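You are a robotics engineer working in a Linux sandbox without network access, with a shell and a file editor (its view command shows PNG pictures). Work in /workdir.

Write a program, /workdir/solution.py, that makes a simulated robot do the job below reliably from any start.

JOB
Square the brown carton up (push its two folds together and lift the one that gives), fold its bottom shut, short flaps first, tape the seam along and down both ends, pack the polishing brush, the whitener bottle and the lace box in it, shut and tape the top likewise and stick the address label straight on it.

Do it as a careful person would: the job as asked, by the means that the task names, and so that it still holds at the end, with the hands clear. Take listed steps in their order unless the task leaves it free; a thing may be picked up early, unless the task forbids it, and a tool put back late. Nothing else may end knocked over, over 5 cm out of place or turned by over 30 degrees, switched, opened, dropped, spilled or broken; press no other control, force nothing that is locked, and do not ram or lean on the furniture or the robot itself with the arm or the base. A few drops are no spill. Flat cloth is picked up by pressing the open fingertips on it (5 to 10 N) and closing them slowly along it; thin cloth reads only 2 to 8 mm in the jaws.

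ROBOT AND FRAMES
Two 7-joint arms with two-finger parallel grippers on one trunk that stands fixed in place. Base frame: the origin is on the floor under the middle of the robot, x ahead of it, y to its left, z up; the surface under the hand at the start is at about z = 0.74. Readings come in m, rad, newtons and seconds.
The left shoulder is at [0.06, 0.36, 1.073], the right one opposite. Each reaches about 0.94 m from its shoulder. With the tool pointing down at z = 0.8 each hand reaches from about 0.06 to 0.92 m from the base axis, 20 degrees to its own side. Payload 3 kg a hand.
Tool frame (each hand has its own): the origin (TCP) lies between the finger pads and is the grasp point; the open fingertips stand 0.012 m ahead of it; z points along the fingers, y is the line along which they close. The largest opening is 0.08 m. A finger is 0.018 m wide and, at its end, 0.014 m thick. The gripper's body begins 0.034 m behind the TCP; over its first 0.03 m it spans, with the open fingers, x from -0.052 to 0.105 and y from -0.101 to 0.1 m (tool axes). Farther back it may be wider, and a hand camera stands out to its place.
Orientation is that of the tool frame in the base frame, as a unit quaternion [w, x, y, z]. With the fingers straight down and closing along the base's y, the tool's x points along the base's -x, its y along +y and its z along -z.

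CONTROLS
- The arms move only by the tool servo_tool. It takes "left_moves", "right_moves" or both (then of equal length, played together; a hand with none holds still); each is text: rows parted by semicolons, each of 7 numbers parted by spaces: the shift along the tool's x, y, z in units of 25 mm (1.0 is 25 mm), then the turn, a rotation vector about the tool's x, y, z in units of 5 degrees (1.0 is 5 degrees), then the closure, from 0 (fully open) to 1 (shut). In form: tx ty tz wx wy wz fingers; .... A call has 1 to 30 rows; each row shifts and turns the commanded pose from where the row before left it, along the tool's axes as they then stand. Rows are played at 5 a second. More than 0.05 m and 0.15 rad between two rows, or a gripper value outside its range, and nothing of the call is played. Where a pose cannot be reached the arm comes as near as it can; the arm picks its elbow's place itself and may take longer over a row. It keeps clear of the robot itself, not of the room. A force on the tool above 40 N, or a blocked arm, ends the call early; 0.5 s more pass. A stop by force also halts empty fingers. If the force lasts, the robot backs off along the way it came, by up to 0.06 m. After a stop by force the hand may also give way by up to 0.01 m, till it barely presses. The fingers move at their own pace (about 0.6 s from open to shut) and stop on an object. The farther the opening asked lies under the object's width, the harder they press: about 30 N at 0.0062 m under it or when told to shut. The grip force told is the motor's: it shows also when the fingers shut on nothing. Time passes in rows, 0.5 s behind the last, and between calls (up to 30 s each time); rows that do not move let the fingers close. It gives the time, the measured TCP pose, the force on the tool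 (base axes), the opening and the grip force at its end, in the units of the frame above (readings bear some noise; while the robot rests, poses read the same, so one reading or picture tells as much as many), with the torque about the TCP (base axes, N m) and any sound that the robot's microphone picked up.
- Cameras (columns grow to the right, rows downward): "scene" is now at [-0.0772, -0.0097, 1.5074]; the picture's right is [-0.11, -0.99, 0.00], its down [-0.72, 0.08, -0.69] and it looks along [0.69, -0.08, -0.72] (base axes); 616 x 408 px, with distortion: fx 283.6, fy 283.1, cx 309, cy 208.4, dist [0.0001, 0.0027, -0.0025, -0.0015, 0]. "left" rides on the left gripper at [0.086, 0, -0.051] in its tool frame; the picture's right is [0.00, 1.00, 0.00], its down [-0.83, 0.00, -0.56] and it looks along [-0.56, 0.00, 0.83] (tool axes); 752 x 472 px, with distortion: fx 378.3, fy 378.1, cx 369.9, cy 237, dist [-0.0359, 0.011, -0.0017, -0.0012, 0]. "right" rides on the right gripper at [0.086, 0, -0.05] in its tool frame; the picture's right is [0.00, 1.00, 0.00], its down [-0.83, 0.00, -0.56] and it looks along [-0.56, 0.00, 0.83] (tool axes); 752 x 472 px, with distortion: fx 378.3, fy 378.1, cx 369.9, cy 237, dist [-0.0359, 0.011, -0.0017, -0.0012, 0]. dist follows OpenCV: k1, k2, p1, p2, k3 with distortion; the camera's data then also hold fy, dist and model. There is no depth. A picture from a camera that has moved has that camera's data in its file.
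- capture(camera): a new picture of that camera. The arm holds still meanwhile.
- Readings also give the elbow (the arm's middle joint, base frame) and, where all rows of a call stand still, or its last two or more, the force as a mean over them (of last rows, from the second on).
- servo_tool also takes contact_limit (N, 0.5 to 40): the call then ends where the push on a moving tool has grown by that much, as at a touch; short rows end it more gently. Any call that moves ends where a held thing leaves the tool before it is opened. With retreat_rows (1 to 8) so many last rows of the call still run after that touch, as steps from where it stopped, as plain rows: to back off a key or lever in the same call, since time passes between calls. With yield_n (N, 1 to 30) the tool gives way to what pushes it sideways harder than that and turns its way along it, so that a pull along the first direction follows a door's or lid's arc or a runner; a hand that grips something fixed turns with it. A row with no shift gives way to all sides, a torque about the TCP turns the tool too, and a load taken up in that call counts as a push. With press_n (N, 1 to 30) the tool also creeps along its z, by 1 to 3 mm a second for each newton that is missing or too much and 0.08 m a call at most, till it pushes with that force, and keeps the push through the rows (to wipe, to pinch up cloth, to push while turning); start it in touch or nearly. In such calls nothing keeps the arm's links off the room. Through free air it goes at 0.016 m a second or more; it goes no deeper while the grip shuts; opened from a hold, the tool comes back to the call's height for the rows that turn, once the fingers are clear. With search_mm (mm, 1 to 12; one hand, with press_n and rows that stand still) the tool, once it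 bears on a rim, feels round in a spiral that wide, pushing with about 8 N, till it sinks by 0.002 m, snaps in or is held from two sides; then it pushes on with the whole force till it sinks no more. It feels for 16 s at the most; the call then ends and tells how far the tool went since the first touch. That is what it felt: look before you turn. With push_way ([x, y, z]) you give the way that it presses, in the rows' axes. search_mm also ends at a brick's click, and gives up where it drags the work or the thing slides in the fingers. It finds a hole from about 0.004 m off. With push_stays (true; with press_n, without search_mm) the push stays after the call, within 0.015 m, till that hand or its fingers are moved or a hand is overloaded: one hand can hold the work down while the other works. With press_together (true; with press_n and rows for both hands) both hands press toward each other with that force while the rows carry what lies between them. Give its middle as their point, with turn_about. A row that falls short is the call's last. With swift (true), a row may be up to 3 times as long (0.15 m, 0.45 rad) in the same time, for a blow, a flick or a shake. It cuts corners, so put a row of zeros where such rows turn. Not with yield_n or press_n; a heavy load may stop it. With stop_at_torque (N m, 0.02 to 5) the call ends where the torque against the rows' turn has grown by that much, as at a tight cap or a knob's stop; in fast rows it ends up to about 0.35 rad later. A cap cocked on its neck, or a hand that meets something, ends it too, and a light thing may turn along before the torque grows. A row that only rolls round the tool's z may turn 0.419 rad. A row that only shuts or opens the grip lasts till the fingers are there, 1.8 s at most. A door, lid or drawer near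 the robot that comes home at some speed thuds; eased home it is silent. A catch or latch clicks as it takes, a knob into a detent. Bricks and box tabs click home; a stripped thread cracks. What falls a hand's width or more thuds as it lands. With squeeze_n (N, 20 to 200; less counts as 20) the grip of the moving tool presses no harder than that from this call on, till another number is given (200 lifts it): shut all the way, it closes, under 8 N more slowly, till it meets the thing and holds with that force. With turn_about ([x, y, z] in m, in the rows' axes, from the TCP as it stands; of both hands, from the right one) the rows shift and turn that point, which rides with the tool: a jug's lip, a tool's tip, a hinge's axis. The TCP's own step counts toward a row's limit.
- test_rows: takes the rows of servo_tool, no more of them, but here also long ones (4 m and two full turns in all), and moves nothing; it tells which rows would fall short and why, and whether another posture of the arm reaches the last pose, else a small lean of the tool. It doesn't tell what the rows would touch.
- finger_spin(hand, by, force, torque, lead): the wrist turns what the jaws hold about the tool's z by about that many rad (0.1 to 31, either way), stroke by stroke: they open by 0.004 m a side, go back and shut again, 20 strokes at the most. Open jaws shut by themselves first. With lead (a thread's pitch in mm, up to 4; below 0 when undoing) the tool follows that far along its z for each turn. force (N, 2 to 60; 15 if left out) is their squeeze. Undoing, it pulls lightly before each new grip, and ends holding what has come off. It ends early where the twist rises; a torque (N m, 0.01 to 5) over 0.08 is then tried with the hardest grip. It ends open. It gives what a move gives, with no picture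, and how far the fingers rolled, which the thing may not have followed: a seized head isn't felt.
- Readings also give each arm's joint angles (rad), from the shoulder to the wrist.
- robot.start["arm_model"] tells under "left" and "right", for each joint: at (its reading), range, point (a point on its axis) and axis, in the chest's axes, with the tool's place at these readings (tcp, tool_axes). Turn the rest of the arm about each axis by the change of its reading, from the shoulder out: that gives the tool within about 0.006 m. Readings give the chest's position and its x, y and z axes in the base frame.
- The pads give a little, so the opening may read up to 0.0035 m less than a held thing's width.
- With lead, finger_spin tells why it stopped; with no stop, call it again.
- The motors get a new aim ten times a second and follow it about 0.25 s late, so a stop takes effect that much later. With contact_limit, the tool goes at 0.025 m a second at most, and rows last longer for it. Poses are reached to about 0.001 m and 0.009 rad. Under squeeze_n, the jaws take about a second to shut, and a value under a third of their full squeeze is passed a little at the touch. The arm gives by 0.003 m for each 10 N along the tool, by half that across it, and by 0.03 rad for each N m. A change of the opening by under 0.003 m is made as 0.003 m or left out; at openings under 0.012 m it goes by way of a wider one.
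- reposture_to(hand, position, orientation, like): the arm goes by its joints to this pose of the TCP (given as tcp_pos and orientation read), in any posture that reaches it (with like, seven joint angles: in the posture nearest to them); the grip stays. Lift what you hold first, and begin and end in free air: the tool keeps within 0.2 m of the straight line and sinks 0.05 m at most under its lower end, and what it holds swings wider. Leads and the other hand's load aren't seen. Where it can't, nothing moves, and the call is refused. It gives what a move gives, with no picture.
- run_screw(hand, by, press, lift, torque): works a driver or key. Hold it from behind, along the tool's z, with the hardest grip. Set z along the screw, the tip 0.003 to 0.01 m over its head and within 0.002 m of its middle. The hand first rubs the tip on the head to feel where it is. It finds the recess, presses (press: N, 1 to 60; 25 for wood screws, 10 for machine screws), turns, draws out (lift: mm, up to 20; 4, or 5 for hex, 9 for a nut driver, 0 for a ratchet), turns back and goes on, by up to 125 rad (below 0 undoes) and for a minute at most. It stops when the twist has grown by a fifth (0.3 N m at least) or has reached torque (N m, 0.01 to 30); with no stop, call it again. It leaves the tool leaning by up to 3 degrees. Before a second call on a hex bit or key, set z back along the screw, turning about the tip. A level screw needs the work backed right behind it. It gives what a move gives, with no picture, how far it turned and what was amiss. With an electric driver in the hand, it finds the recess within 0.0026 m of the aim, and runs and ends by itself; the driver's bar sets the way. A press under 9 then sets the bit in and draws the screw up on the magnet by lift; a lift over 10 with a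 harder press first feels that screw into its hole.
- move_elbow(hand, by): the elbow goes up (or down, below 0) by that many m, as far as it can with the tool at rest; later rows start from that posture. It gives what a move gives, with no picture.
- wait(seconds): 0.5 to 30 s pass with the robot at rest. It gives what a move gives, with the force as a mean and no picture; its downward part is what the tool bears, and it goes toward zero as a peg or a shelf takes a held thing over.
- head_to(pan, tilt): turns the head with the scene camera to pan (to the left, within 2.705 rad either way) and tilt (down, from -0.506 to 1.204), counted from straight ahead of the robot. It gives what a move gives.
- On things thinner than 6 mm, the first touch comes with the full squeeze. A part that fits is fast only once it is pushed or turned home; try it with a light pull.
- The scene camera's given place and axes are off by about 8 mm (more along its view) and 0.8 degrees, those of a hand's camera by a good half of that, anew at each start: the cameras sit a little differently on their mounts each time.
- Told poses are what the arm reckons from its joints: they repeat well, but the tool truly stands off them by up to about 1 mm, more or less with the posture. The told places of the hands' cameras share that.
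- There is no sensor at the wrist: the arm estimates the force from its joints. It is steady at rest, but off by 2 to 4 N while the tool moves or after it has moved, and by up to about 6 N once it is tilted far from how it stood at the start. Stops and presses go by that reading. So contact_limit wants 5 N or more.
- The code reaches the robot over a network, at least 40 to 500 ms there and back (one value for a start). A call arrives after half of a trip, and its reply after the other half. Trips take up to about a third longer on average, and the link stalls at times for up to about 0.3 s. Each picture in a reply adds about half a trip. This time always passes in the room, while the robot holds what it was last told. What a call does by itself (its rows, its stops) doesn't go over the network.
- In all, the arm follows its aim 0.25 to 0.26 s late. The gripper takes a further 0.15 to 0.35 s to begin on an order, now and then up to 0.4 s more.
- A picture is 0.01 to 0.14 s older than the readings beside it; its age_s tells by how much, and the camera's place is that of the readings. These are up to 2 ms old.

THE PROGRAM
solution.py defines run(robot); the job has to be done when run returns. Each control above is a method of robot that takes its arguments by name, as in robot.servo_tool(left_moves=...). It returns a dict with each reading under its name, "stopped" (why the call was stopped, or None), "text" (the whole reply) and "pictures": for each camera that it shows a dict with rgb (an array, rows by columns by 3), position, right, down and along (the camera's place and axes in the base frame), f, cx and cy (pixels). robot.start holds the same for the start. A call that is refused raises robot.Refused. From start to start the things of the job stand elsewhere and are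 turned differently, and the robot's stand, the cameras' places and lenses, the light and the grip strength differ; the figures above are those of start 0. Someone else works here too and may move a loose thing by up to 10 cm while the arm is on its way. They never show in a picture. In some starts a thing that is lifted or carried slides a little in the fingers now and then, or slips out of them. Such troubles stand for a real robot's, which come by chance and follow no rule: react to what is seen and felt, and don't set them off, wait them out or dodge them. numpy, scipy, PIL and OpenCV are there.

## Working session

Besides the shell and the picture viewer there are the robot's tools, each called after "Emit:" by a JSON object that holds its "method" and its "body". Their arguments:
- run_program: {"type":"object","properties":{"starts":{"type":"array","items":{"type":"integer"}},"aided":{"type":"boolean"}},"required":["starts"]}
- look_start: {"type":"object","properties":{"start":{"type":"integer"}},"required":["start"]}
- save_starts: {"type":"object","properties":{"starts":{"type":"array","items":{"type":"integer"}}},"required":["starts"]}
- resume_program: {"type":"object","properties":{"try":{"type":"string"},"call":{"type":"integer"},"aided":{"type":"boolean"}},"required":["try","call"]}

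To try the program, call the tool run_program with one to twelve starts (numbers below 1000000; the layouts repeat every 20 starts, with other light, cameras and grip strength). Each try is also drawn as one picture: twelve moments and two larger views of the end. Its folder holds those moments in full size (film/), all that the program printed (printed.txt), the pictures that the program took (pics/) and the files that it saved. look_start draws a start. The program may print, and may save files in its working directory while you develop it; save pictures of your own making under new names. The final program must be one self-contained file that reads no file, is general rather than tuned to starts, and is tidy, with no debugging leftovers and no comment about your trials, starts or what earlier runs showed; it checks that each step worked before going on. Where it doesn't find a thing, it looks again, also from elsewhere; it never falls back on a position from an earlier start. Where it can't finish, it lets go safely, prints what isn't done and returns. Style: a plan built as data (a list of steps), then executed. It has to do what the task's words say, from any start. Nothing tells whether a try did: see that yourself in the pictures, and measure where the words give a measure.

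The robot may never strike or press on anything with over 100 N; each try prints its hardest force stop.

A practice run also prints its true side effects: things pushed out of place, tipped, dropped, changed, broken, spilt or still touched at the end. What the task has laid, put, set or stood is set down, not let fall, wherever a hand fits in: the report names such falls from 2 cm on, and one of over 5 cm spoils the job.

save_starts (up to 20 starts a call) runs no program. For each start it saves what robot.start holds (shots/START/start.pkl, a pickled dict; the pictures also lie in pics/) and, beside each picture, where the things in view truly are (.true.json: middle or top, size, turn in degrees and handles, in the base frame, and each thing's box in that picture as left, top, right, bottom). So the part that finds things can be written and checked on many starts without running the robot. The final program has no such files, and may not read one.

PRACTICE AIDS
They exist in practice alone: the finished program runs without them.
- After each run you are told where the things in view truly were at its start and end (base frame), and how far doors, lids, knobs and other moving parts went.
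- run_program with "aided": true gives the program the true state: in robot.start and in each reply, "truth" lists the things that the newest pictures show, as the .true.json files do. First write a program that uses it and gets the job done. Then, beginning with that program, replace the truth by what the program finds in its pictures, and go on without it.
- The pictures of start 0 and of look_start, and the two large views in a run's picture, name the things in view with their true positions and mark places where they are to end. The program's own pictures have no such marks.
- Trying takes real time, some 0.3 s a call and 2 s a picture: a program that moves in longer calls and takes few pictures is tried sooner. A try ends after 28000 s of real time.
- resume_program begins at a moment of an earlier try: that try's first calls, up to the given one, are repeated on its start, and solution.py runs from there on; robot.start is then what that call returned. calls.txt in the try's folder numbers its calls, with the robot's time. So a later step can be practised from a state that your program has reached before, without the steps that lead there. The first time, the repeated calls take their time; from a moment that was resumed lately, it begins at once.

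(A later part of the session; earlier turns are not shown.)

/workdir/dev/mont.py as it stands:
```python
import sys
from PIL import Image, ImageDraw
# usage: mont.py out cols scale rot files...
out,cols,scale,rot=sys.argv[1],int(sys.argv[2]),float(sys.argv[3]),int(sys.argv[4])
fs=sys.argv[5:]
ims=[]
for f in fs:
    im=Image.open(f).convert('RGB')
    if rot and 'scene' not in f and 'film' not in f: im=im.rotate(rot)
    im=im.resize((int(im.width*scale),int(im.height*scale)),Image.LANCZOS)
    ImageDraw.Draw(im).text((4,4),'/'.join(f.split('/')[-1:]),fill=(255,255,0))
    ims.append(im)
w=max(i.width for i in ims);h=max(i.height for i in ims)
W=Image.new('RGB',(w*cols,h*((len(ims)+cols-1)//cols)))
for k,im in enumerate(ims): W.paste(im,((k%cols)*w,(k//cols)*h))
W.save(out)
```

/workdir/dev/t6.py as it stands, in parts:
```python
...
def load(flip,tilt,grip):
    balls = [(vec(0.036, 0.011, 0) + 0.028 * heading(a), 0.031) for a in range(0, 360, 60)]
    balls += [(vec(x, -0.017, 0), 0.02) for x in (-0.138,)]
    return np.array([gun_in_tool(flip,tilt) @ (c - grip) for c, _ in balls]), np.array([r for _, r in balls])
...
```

View /workdir/my/ortho.png

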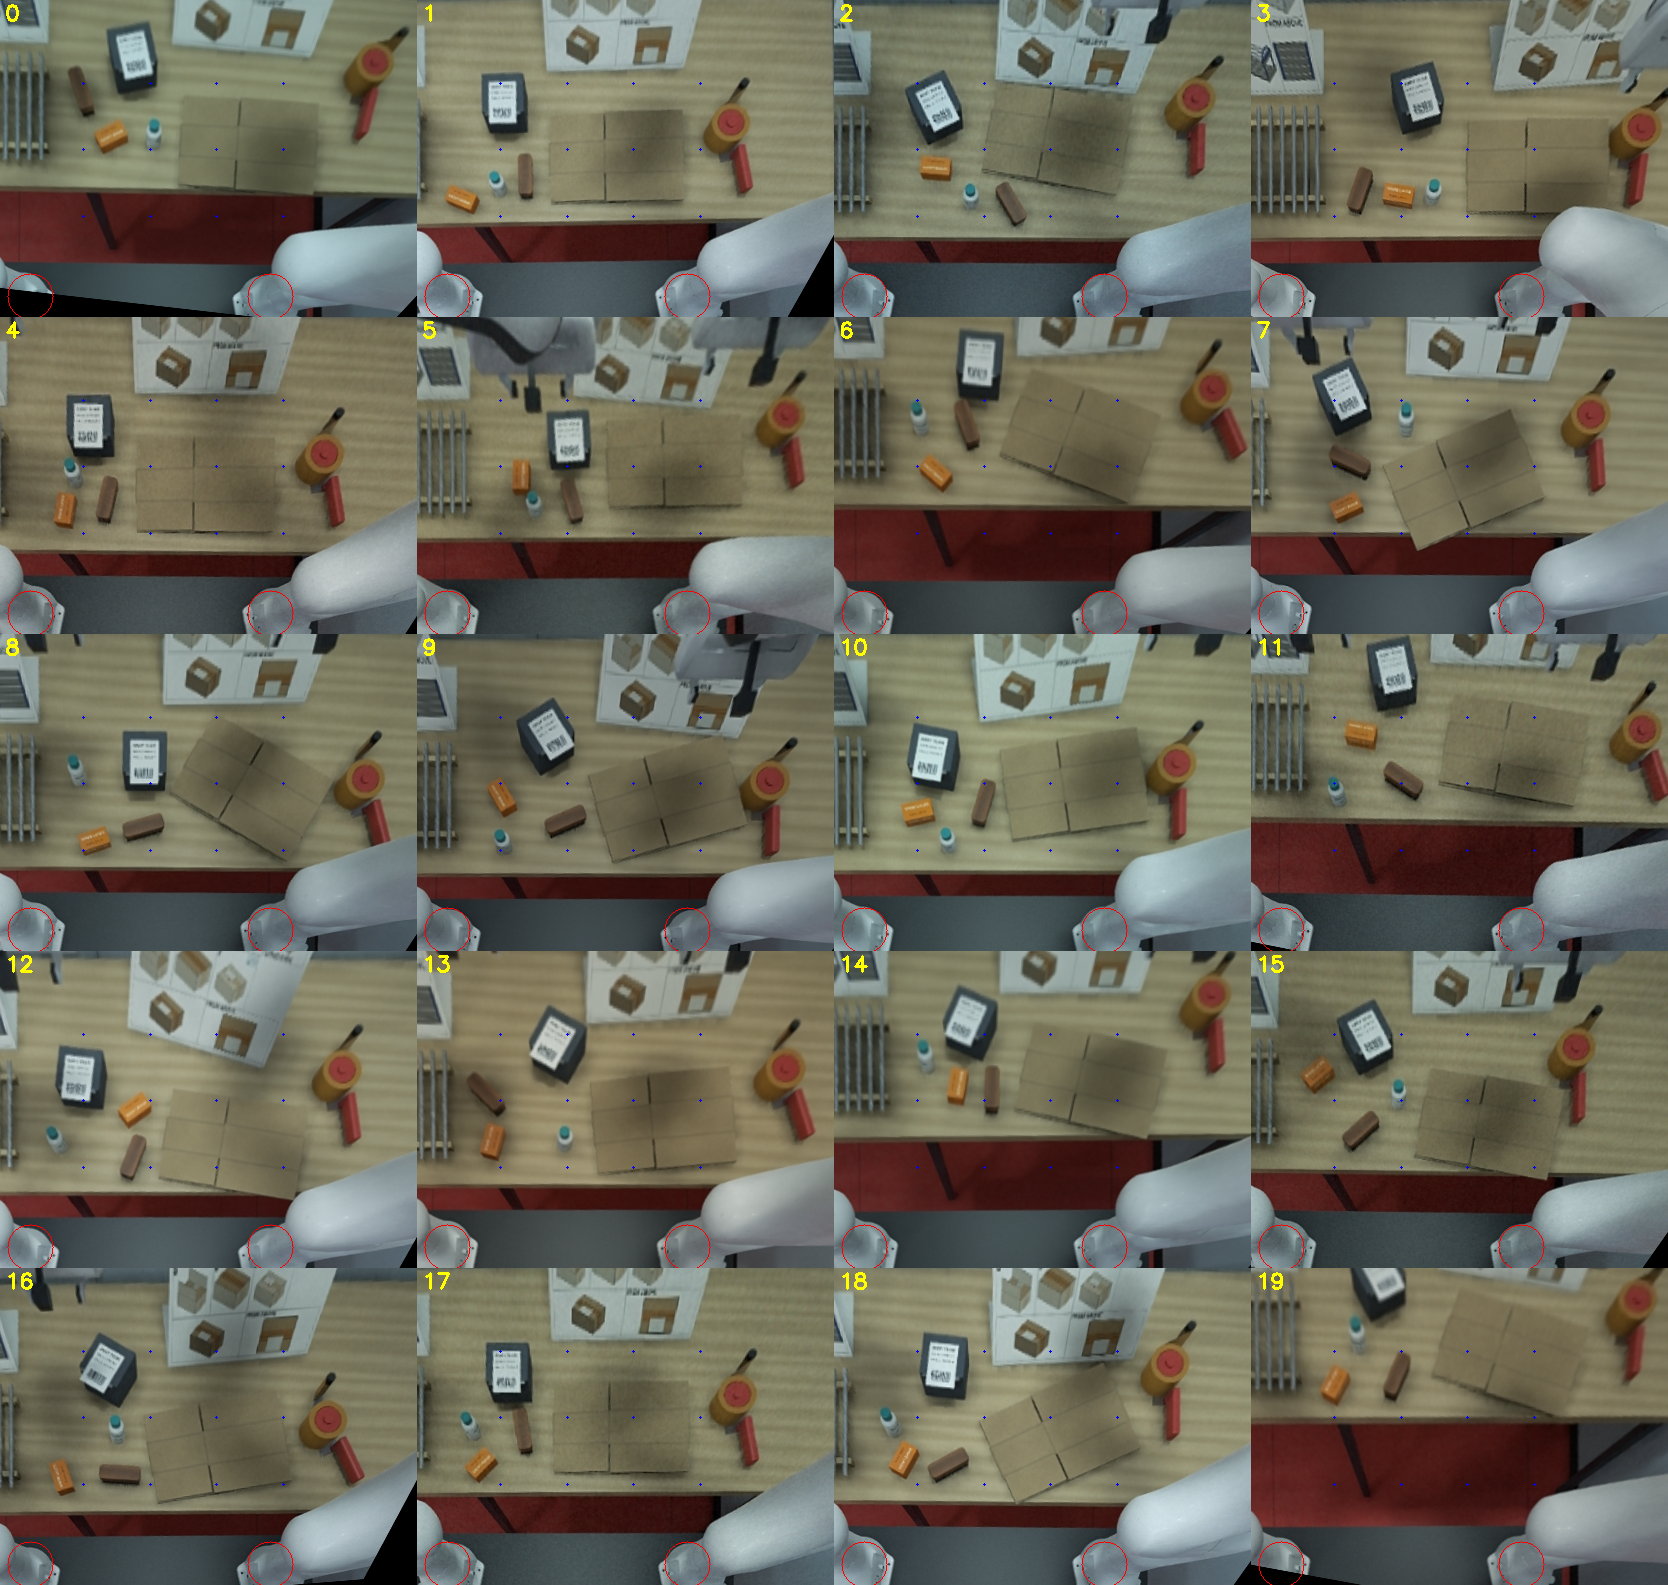

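```bash
cd /workdir && ls runs; ls runs/018_start1 runs/018_start1/pics | head -40; python3 - <<'E'
import json,glob
for s in range(20):
    T={}
    for f in glob.glob(f'shots/{s}/pics/*.true.json'):
        for t in json.load(open(f))['things']: T[t['name']]=t
    print(s,[(n[:6],T[n]['size'],T[n]['foot_top_z']) for n in ('red tape gun','lace box','polishing brush','whitener bottle','address label') if n in T] if s<3 else {T[n]['foot_top_z'][0] for n in ('red tape gun','lace box','polishing brush','whitener bottle','address label') if n in T}, T.get('leaflet',{}).get('centre'),T.get('leaflet',{}).get('yaw'),T.get('leaflet',{}).get('size'))
E
```

```text
002_start4
003_start4
004_start4
005_start4
006_start4
007_start4
008_start4
009_start1
010_start1
011_start1
012_start1
013_start1
014_start1
015_start1
016_start1
017_start1
018_start1
019_start1
020_start1
021_start1
022_start1
023_start1
024_start1
025_start1
026_start1
027_start1
028_start1
029_start1
029_start19
029_start2
runs/018_start1:
calls.txt
film
film.png
pics
printed.txt
solution.py

runs/018_start1/pics:
058_scene.json
058_scene.png
081_scene.json
081_scene.png
082_right.json
082_right.png
0 [('lace b', [0.085, 0.048, 0.03], [0.74, 0.77]), ('polish', [0.12, 0.042, 0.038], [0.74, 0.778]), ('whiten', [0.042, 0.042, 0.071], [0.74, 0.811]), ('addres', [0.076, 0.114, 0.0], [0.814, 0.816])] None None None
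1 [('lace b', [0.085, 0.048, 0.03], [0.74, 0.77]), ('polish', [0.12, 0.042, 0.038], [0.74, 0.778]), ('whiten', [0.042, 0.042, 0.071], [0.74, 0.811]), ('addres', [0.076, 0.114, 0.0], [0.814, 0.816])] None None None
2 [('lace b', [0.085, 0.048, 0.03], [0.74, 0.77]), ('polish', [0.12, 0.042, 0.038], [0.74, 0.778]), ('whiten', [0.042, 0.042, 0.071], [0.74, 0.811]), ('addres', [0.076, 0.114, 0.0], [0.814, 0.816])] [0.783, -0.251, 0.873] -96.0 [0.42, 0.193, 0.265]
3 {0.74, 0.814} None None None
4 {0.74, 0.814} [0.799, -0.15, 0.873] -90.0 [0.42, 0.193, 0.265]
5 {0.74, 0.814} None None None
6 {0.74, 0.814} None None None
7 {0.74, 0.814} [0.837, -0.228, 0.873] -92.0 [0.42, 0.193, 0.265]
8 {0.74, 0.814} [0.817, -0.237, 0.873] -89.0 [0.42, 0.193, 0.265]
9 {0.74, 0.814} [0.757, -0.293, 0.873] -97.0 [0.42, 0.193, 0.265]
10 {0.74, 0.814} None None None
11 {0.74, 0.814} None None None
12 {0.74, 0.814} [0.759, -0.167, 0.873] -107.0 [0.42, 0.193, 0.265]
13 {0.74, 0.814} None None None
14 {0.74, 0.814} None None None
15 {0.74, 0.814} None None None
16 {0.74, 0.814} [0.789, -0.265, 0.873] -85.0 [0.42, 0.193, 0.265]
17 {0.74, 0.814} [0.849, -0.15, 0.873] -90.0 [0.42, 0.193, 0.265]
18 {0.74, 0.814} [0.751, -0.227, 0.873] -86.0 [0.42, 0.193, 0.265]
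19 {0.74, 0.814} None None None
```

```bash
cd /workdir && python3 dev/mont.py my/m.png 3 0.75 180 shots/0/pics/000_left.png shots/3/pics/000_left.png shots/7/pics/000_left.png shots/0/pics/000_right.png shots/4/pics/000_right.png shots/13/pics/000_right.png shots/0/pics/000_scene.png shots/4/pics/000_scene.png shots/19/pics/000_scene.png
```

```text
(no output)
```

View /workdir/my/m.png

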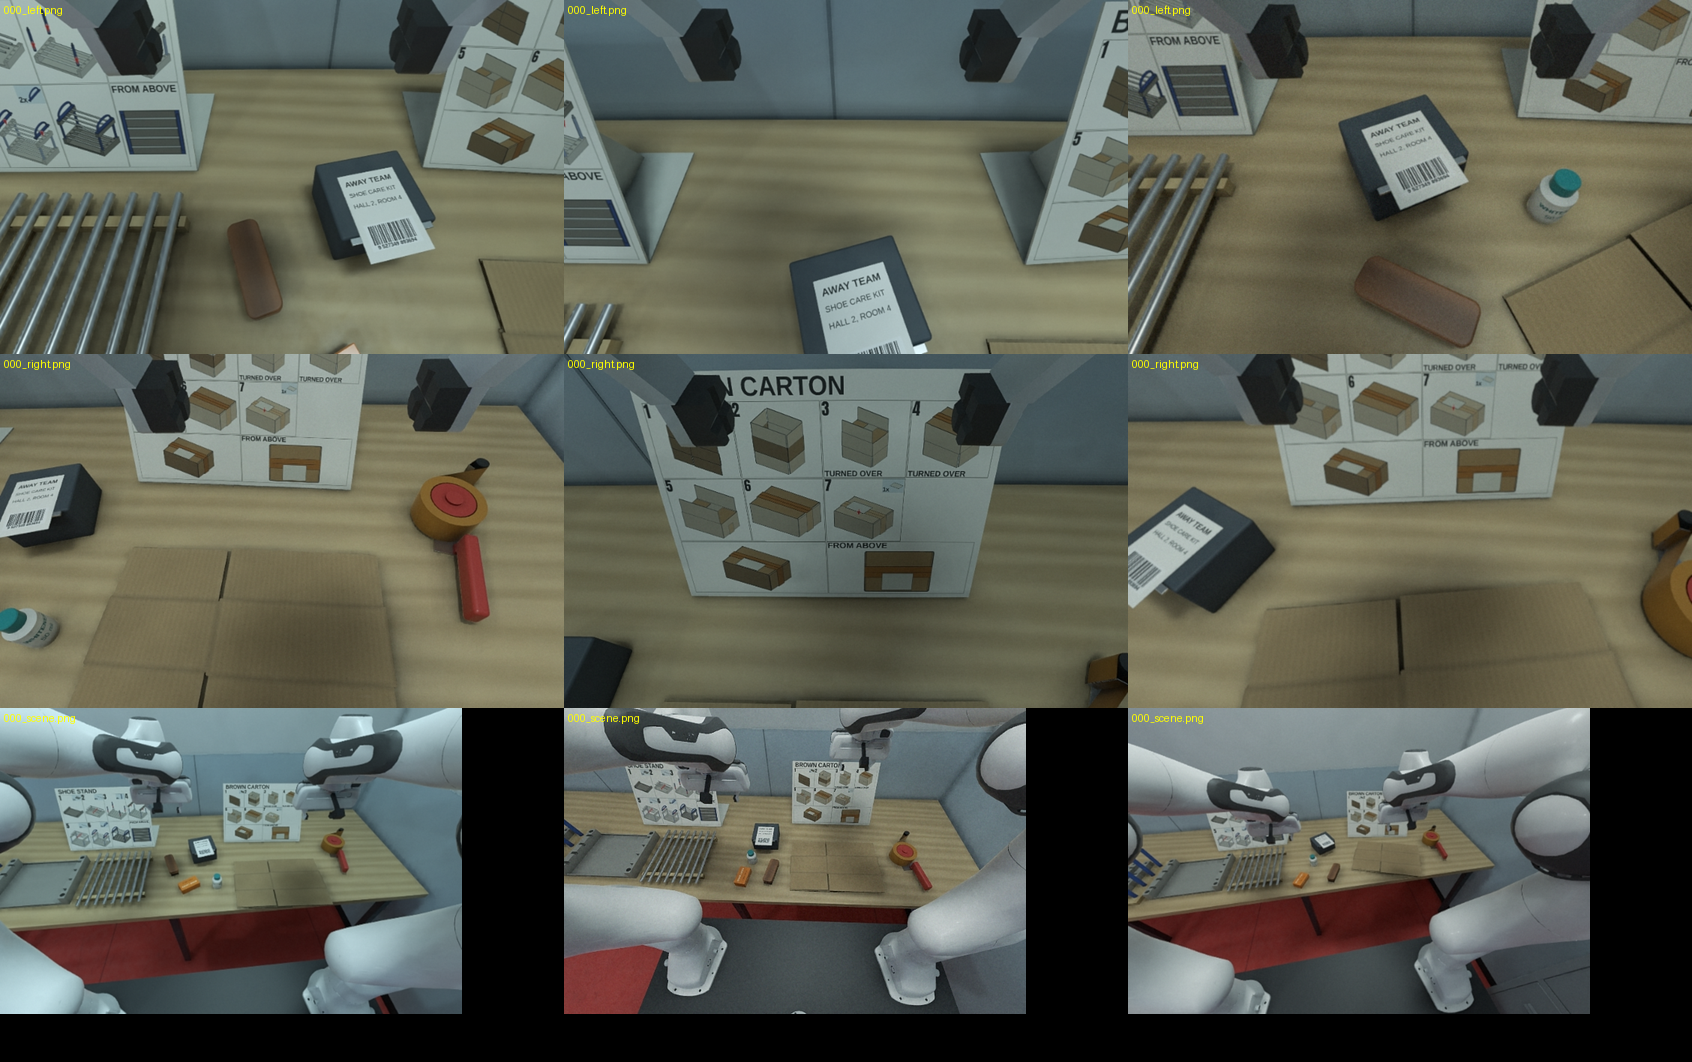

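```bash
cd /workdir && cat > dev/crops.py <<'E'
import json,glob,sys
from PIL import Image
out=[]
for name,cnt in (('polishing brush',5),('lace box',5),('whitener bottle',5),('red tape gun',5),('label feeder',5)):
    c=[]
    for f in glob.glob('shots/*/pics/*.true.json'):
        for t in json.load(open(f))['things']:
            if t['name']==name and 'box' in t:
                l,tp,r,b=t['box']
                if l>3 and tp>3 and r<748 and b<468: c.append(((r-l)*(b-tp),f,t['box']))
    c.sort(reverse=True)
    sc=[x for x in c if 'scene' in x[1]]
    for _,f,(l,tp,r,b) in c[:cnt-1]+sc[:1]:
        im=Image.open(f.replace('.true.json','.png')).convert('RGB'); s=max(r-l,b-tp)*0.62; cx,cy=(l+r)/2,(tp+b)/2
        im=im.crop((int(cx-s),int(cy-s),int(cx+s),int(cy+s))).resize((280,280),Image.BICUBIC)
        out.append(im if 'scene' in f else im.rotate(180))
W=Image.new('RGB',(1400,1400))
for k,im in enumerate(out): W.paste(im,(280*(k%5),280*(k//5)))
W.save('my/m.png')
E
python3 dev/crops.py
```

```text
(no output)
```

View /workdir/my/m.png

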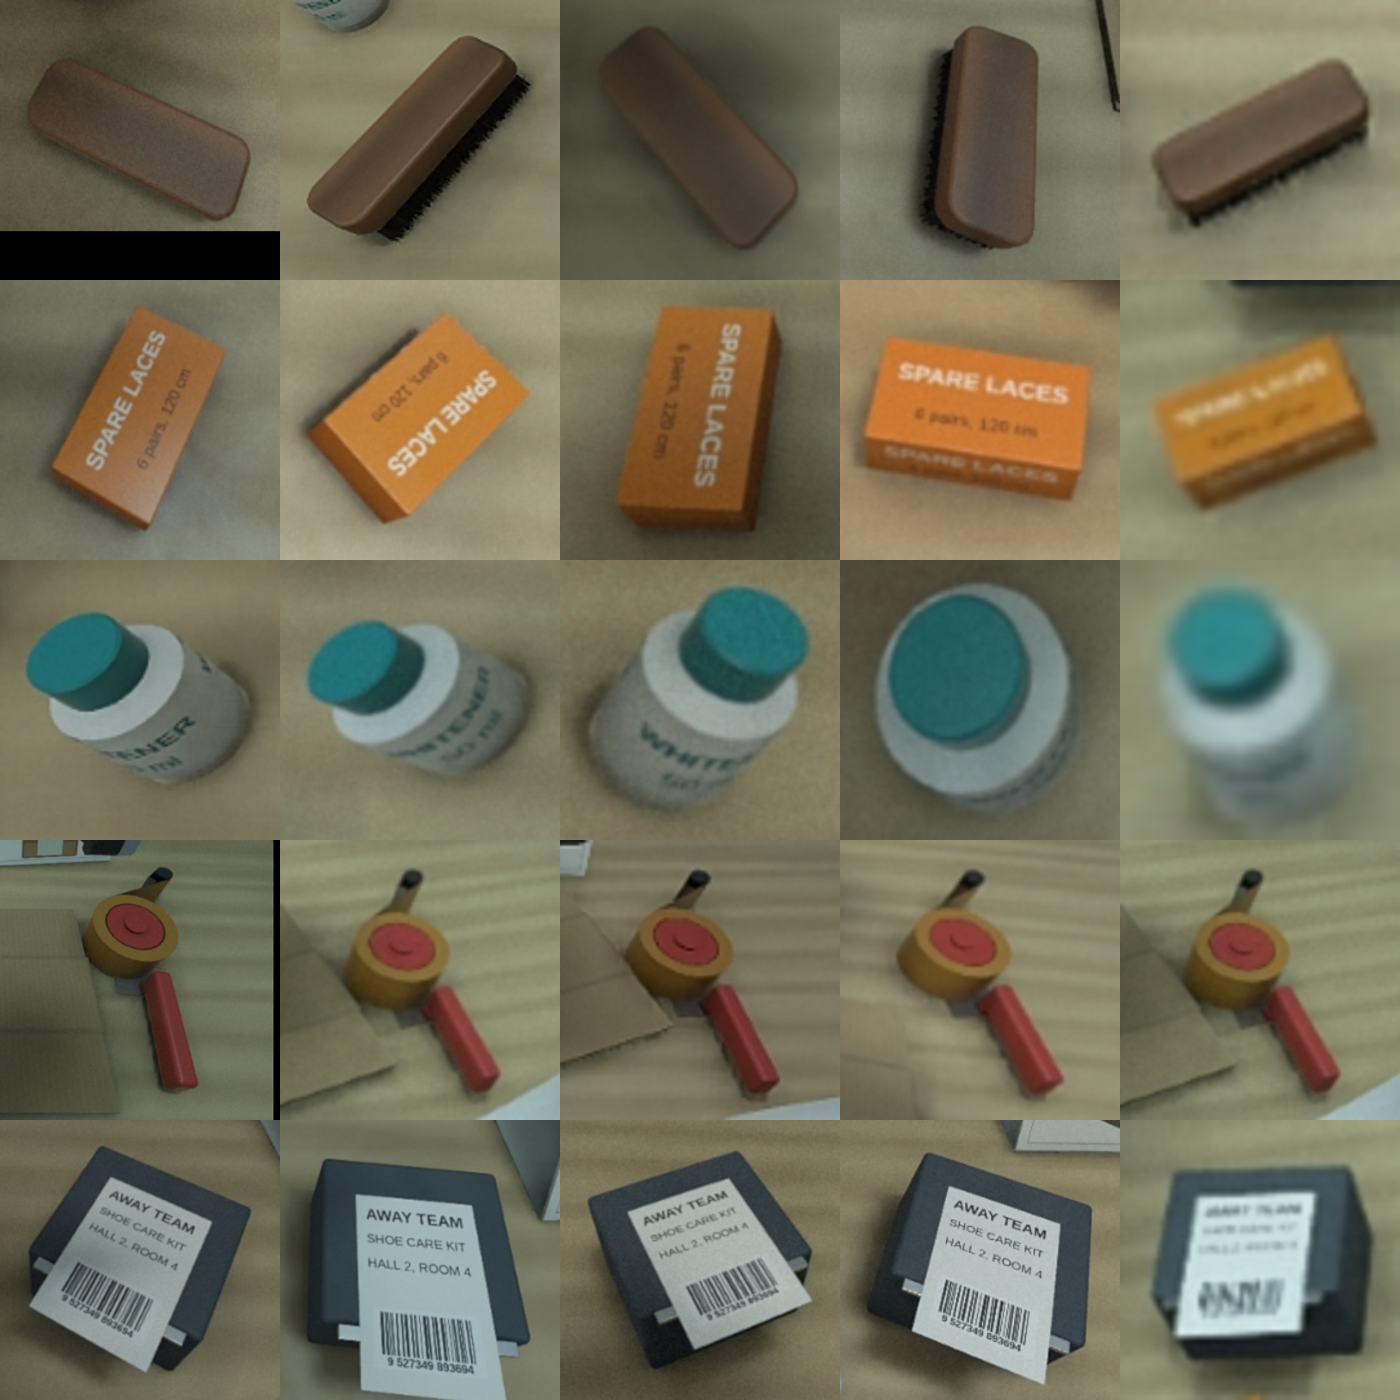

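```bash
cd /workdir && ls runs/0{09,10,11,12,14,15,17,18,20,24,28}_start1/pics/*scene.png; python3 - <<'E'
import glob
from PIL import Image
fs=[]
for r in ('009','010','011','015','017','018','020','028'):
    g=sorted(glob.glob(f'runs/{r}_start1/pics/*scene.png')); fs+= g[-1:] 
fs.insert(1,sorted(glob.glob('runs/009_start1/pics/*scene.png'))[2])
W=Image.new('RGB',(1620,1350))
for k,f in enumerate(fs[:9]):
    W.paste(Image.open(f).convert('RGB').crop((210,90,450,290)).resize((540,450),Image.BICUBIC),(540*(k%3),450*(k//3)))
W.save('my/m.png'); print(fs)
E
```

```text
runs/009_start1/pics/000_scene.png
runs/009_start1/pics/005_scene.png
runs/009_start1/pics/017_scene.png
runs/009_start1/pics/022_scene.png
runs/009_start1/pics/025_scene.png
runs/009_start1/pics/030_scene.png
runs/009_start1/pics/035_scene.png
runs/010_start1/pics/019_scene.png
runs/010_start1/pics/025_scene.png
runs/010_start1/pics/030_scene.png
runs/010_start1/pics/035_scene.png
runs/011_start1/pics/037_scene.png
runs/011_start1/pics/038_scene.png
runs/011_start1/pics/042_scene.png
runs/011_start1/pics/053_scene.png
runs/012_start1/pics/052_scene.png
runs/012_start1/pics/073_scene.png
runs/014_start1/pics/053_scene.png
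runs/014_start1/pics/073_scene.png
runs/014_start1/pics/078_scene.png
runs/015_start1/pics/056_scene.png
runs/015_start1/pics/066_scene.png
runs/015_start1/pics/079_scene.png
runs/017_start1/pics/053_scene.png
runs/017_start1/pics/065_scene.png
runs/017_start1/pics/072_scene.png
runs/018_start1/pics/058_scene.png
runs/018_start1/pics/081_scene.png
runs/020_start1/pics/096_scene.png
runs/024_start1/pics/097_scene.png
runs/024_start1/pics/101_scene.png
runs/024_start1/pics/111_scene.png
runs/024_start1/pics/121_scene.png
['runs/009_start1/pics/035_scene.png', 'runs/009_start1/pics/017_scene.png', 'runs/010_start1/pics/035_scene.png', 'runs/011_start1/pics/053_scene.png', 'runs/015_start1/pics/079_scene.png', 'runs/017_start1/pics/072_scene.png', 'runs/018_start1/pics/081_scene.png', 'runs/020_start1/pics/096_scene.png']ls: cannot access 'runs/028_start1/pics/*scene.png': No such file or directory
```

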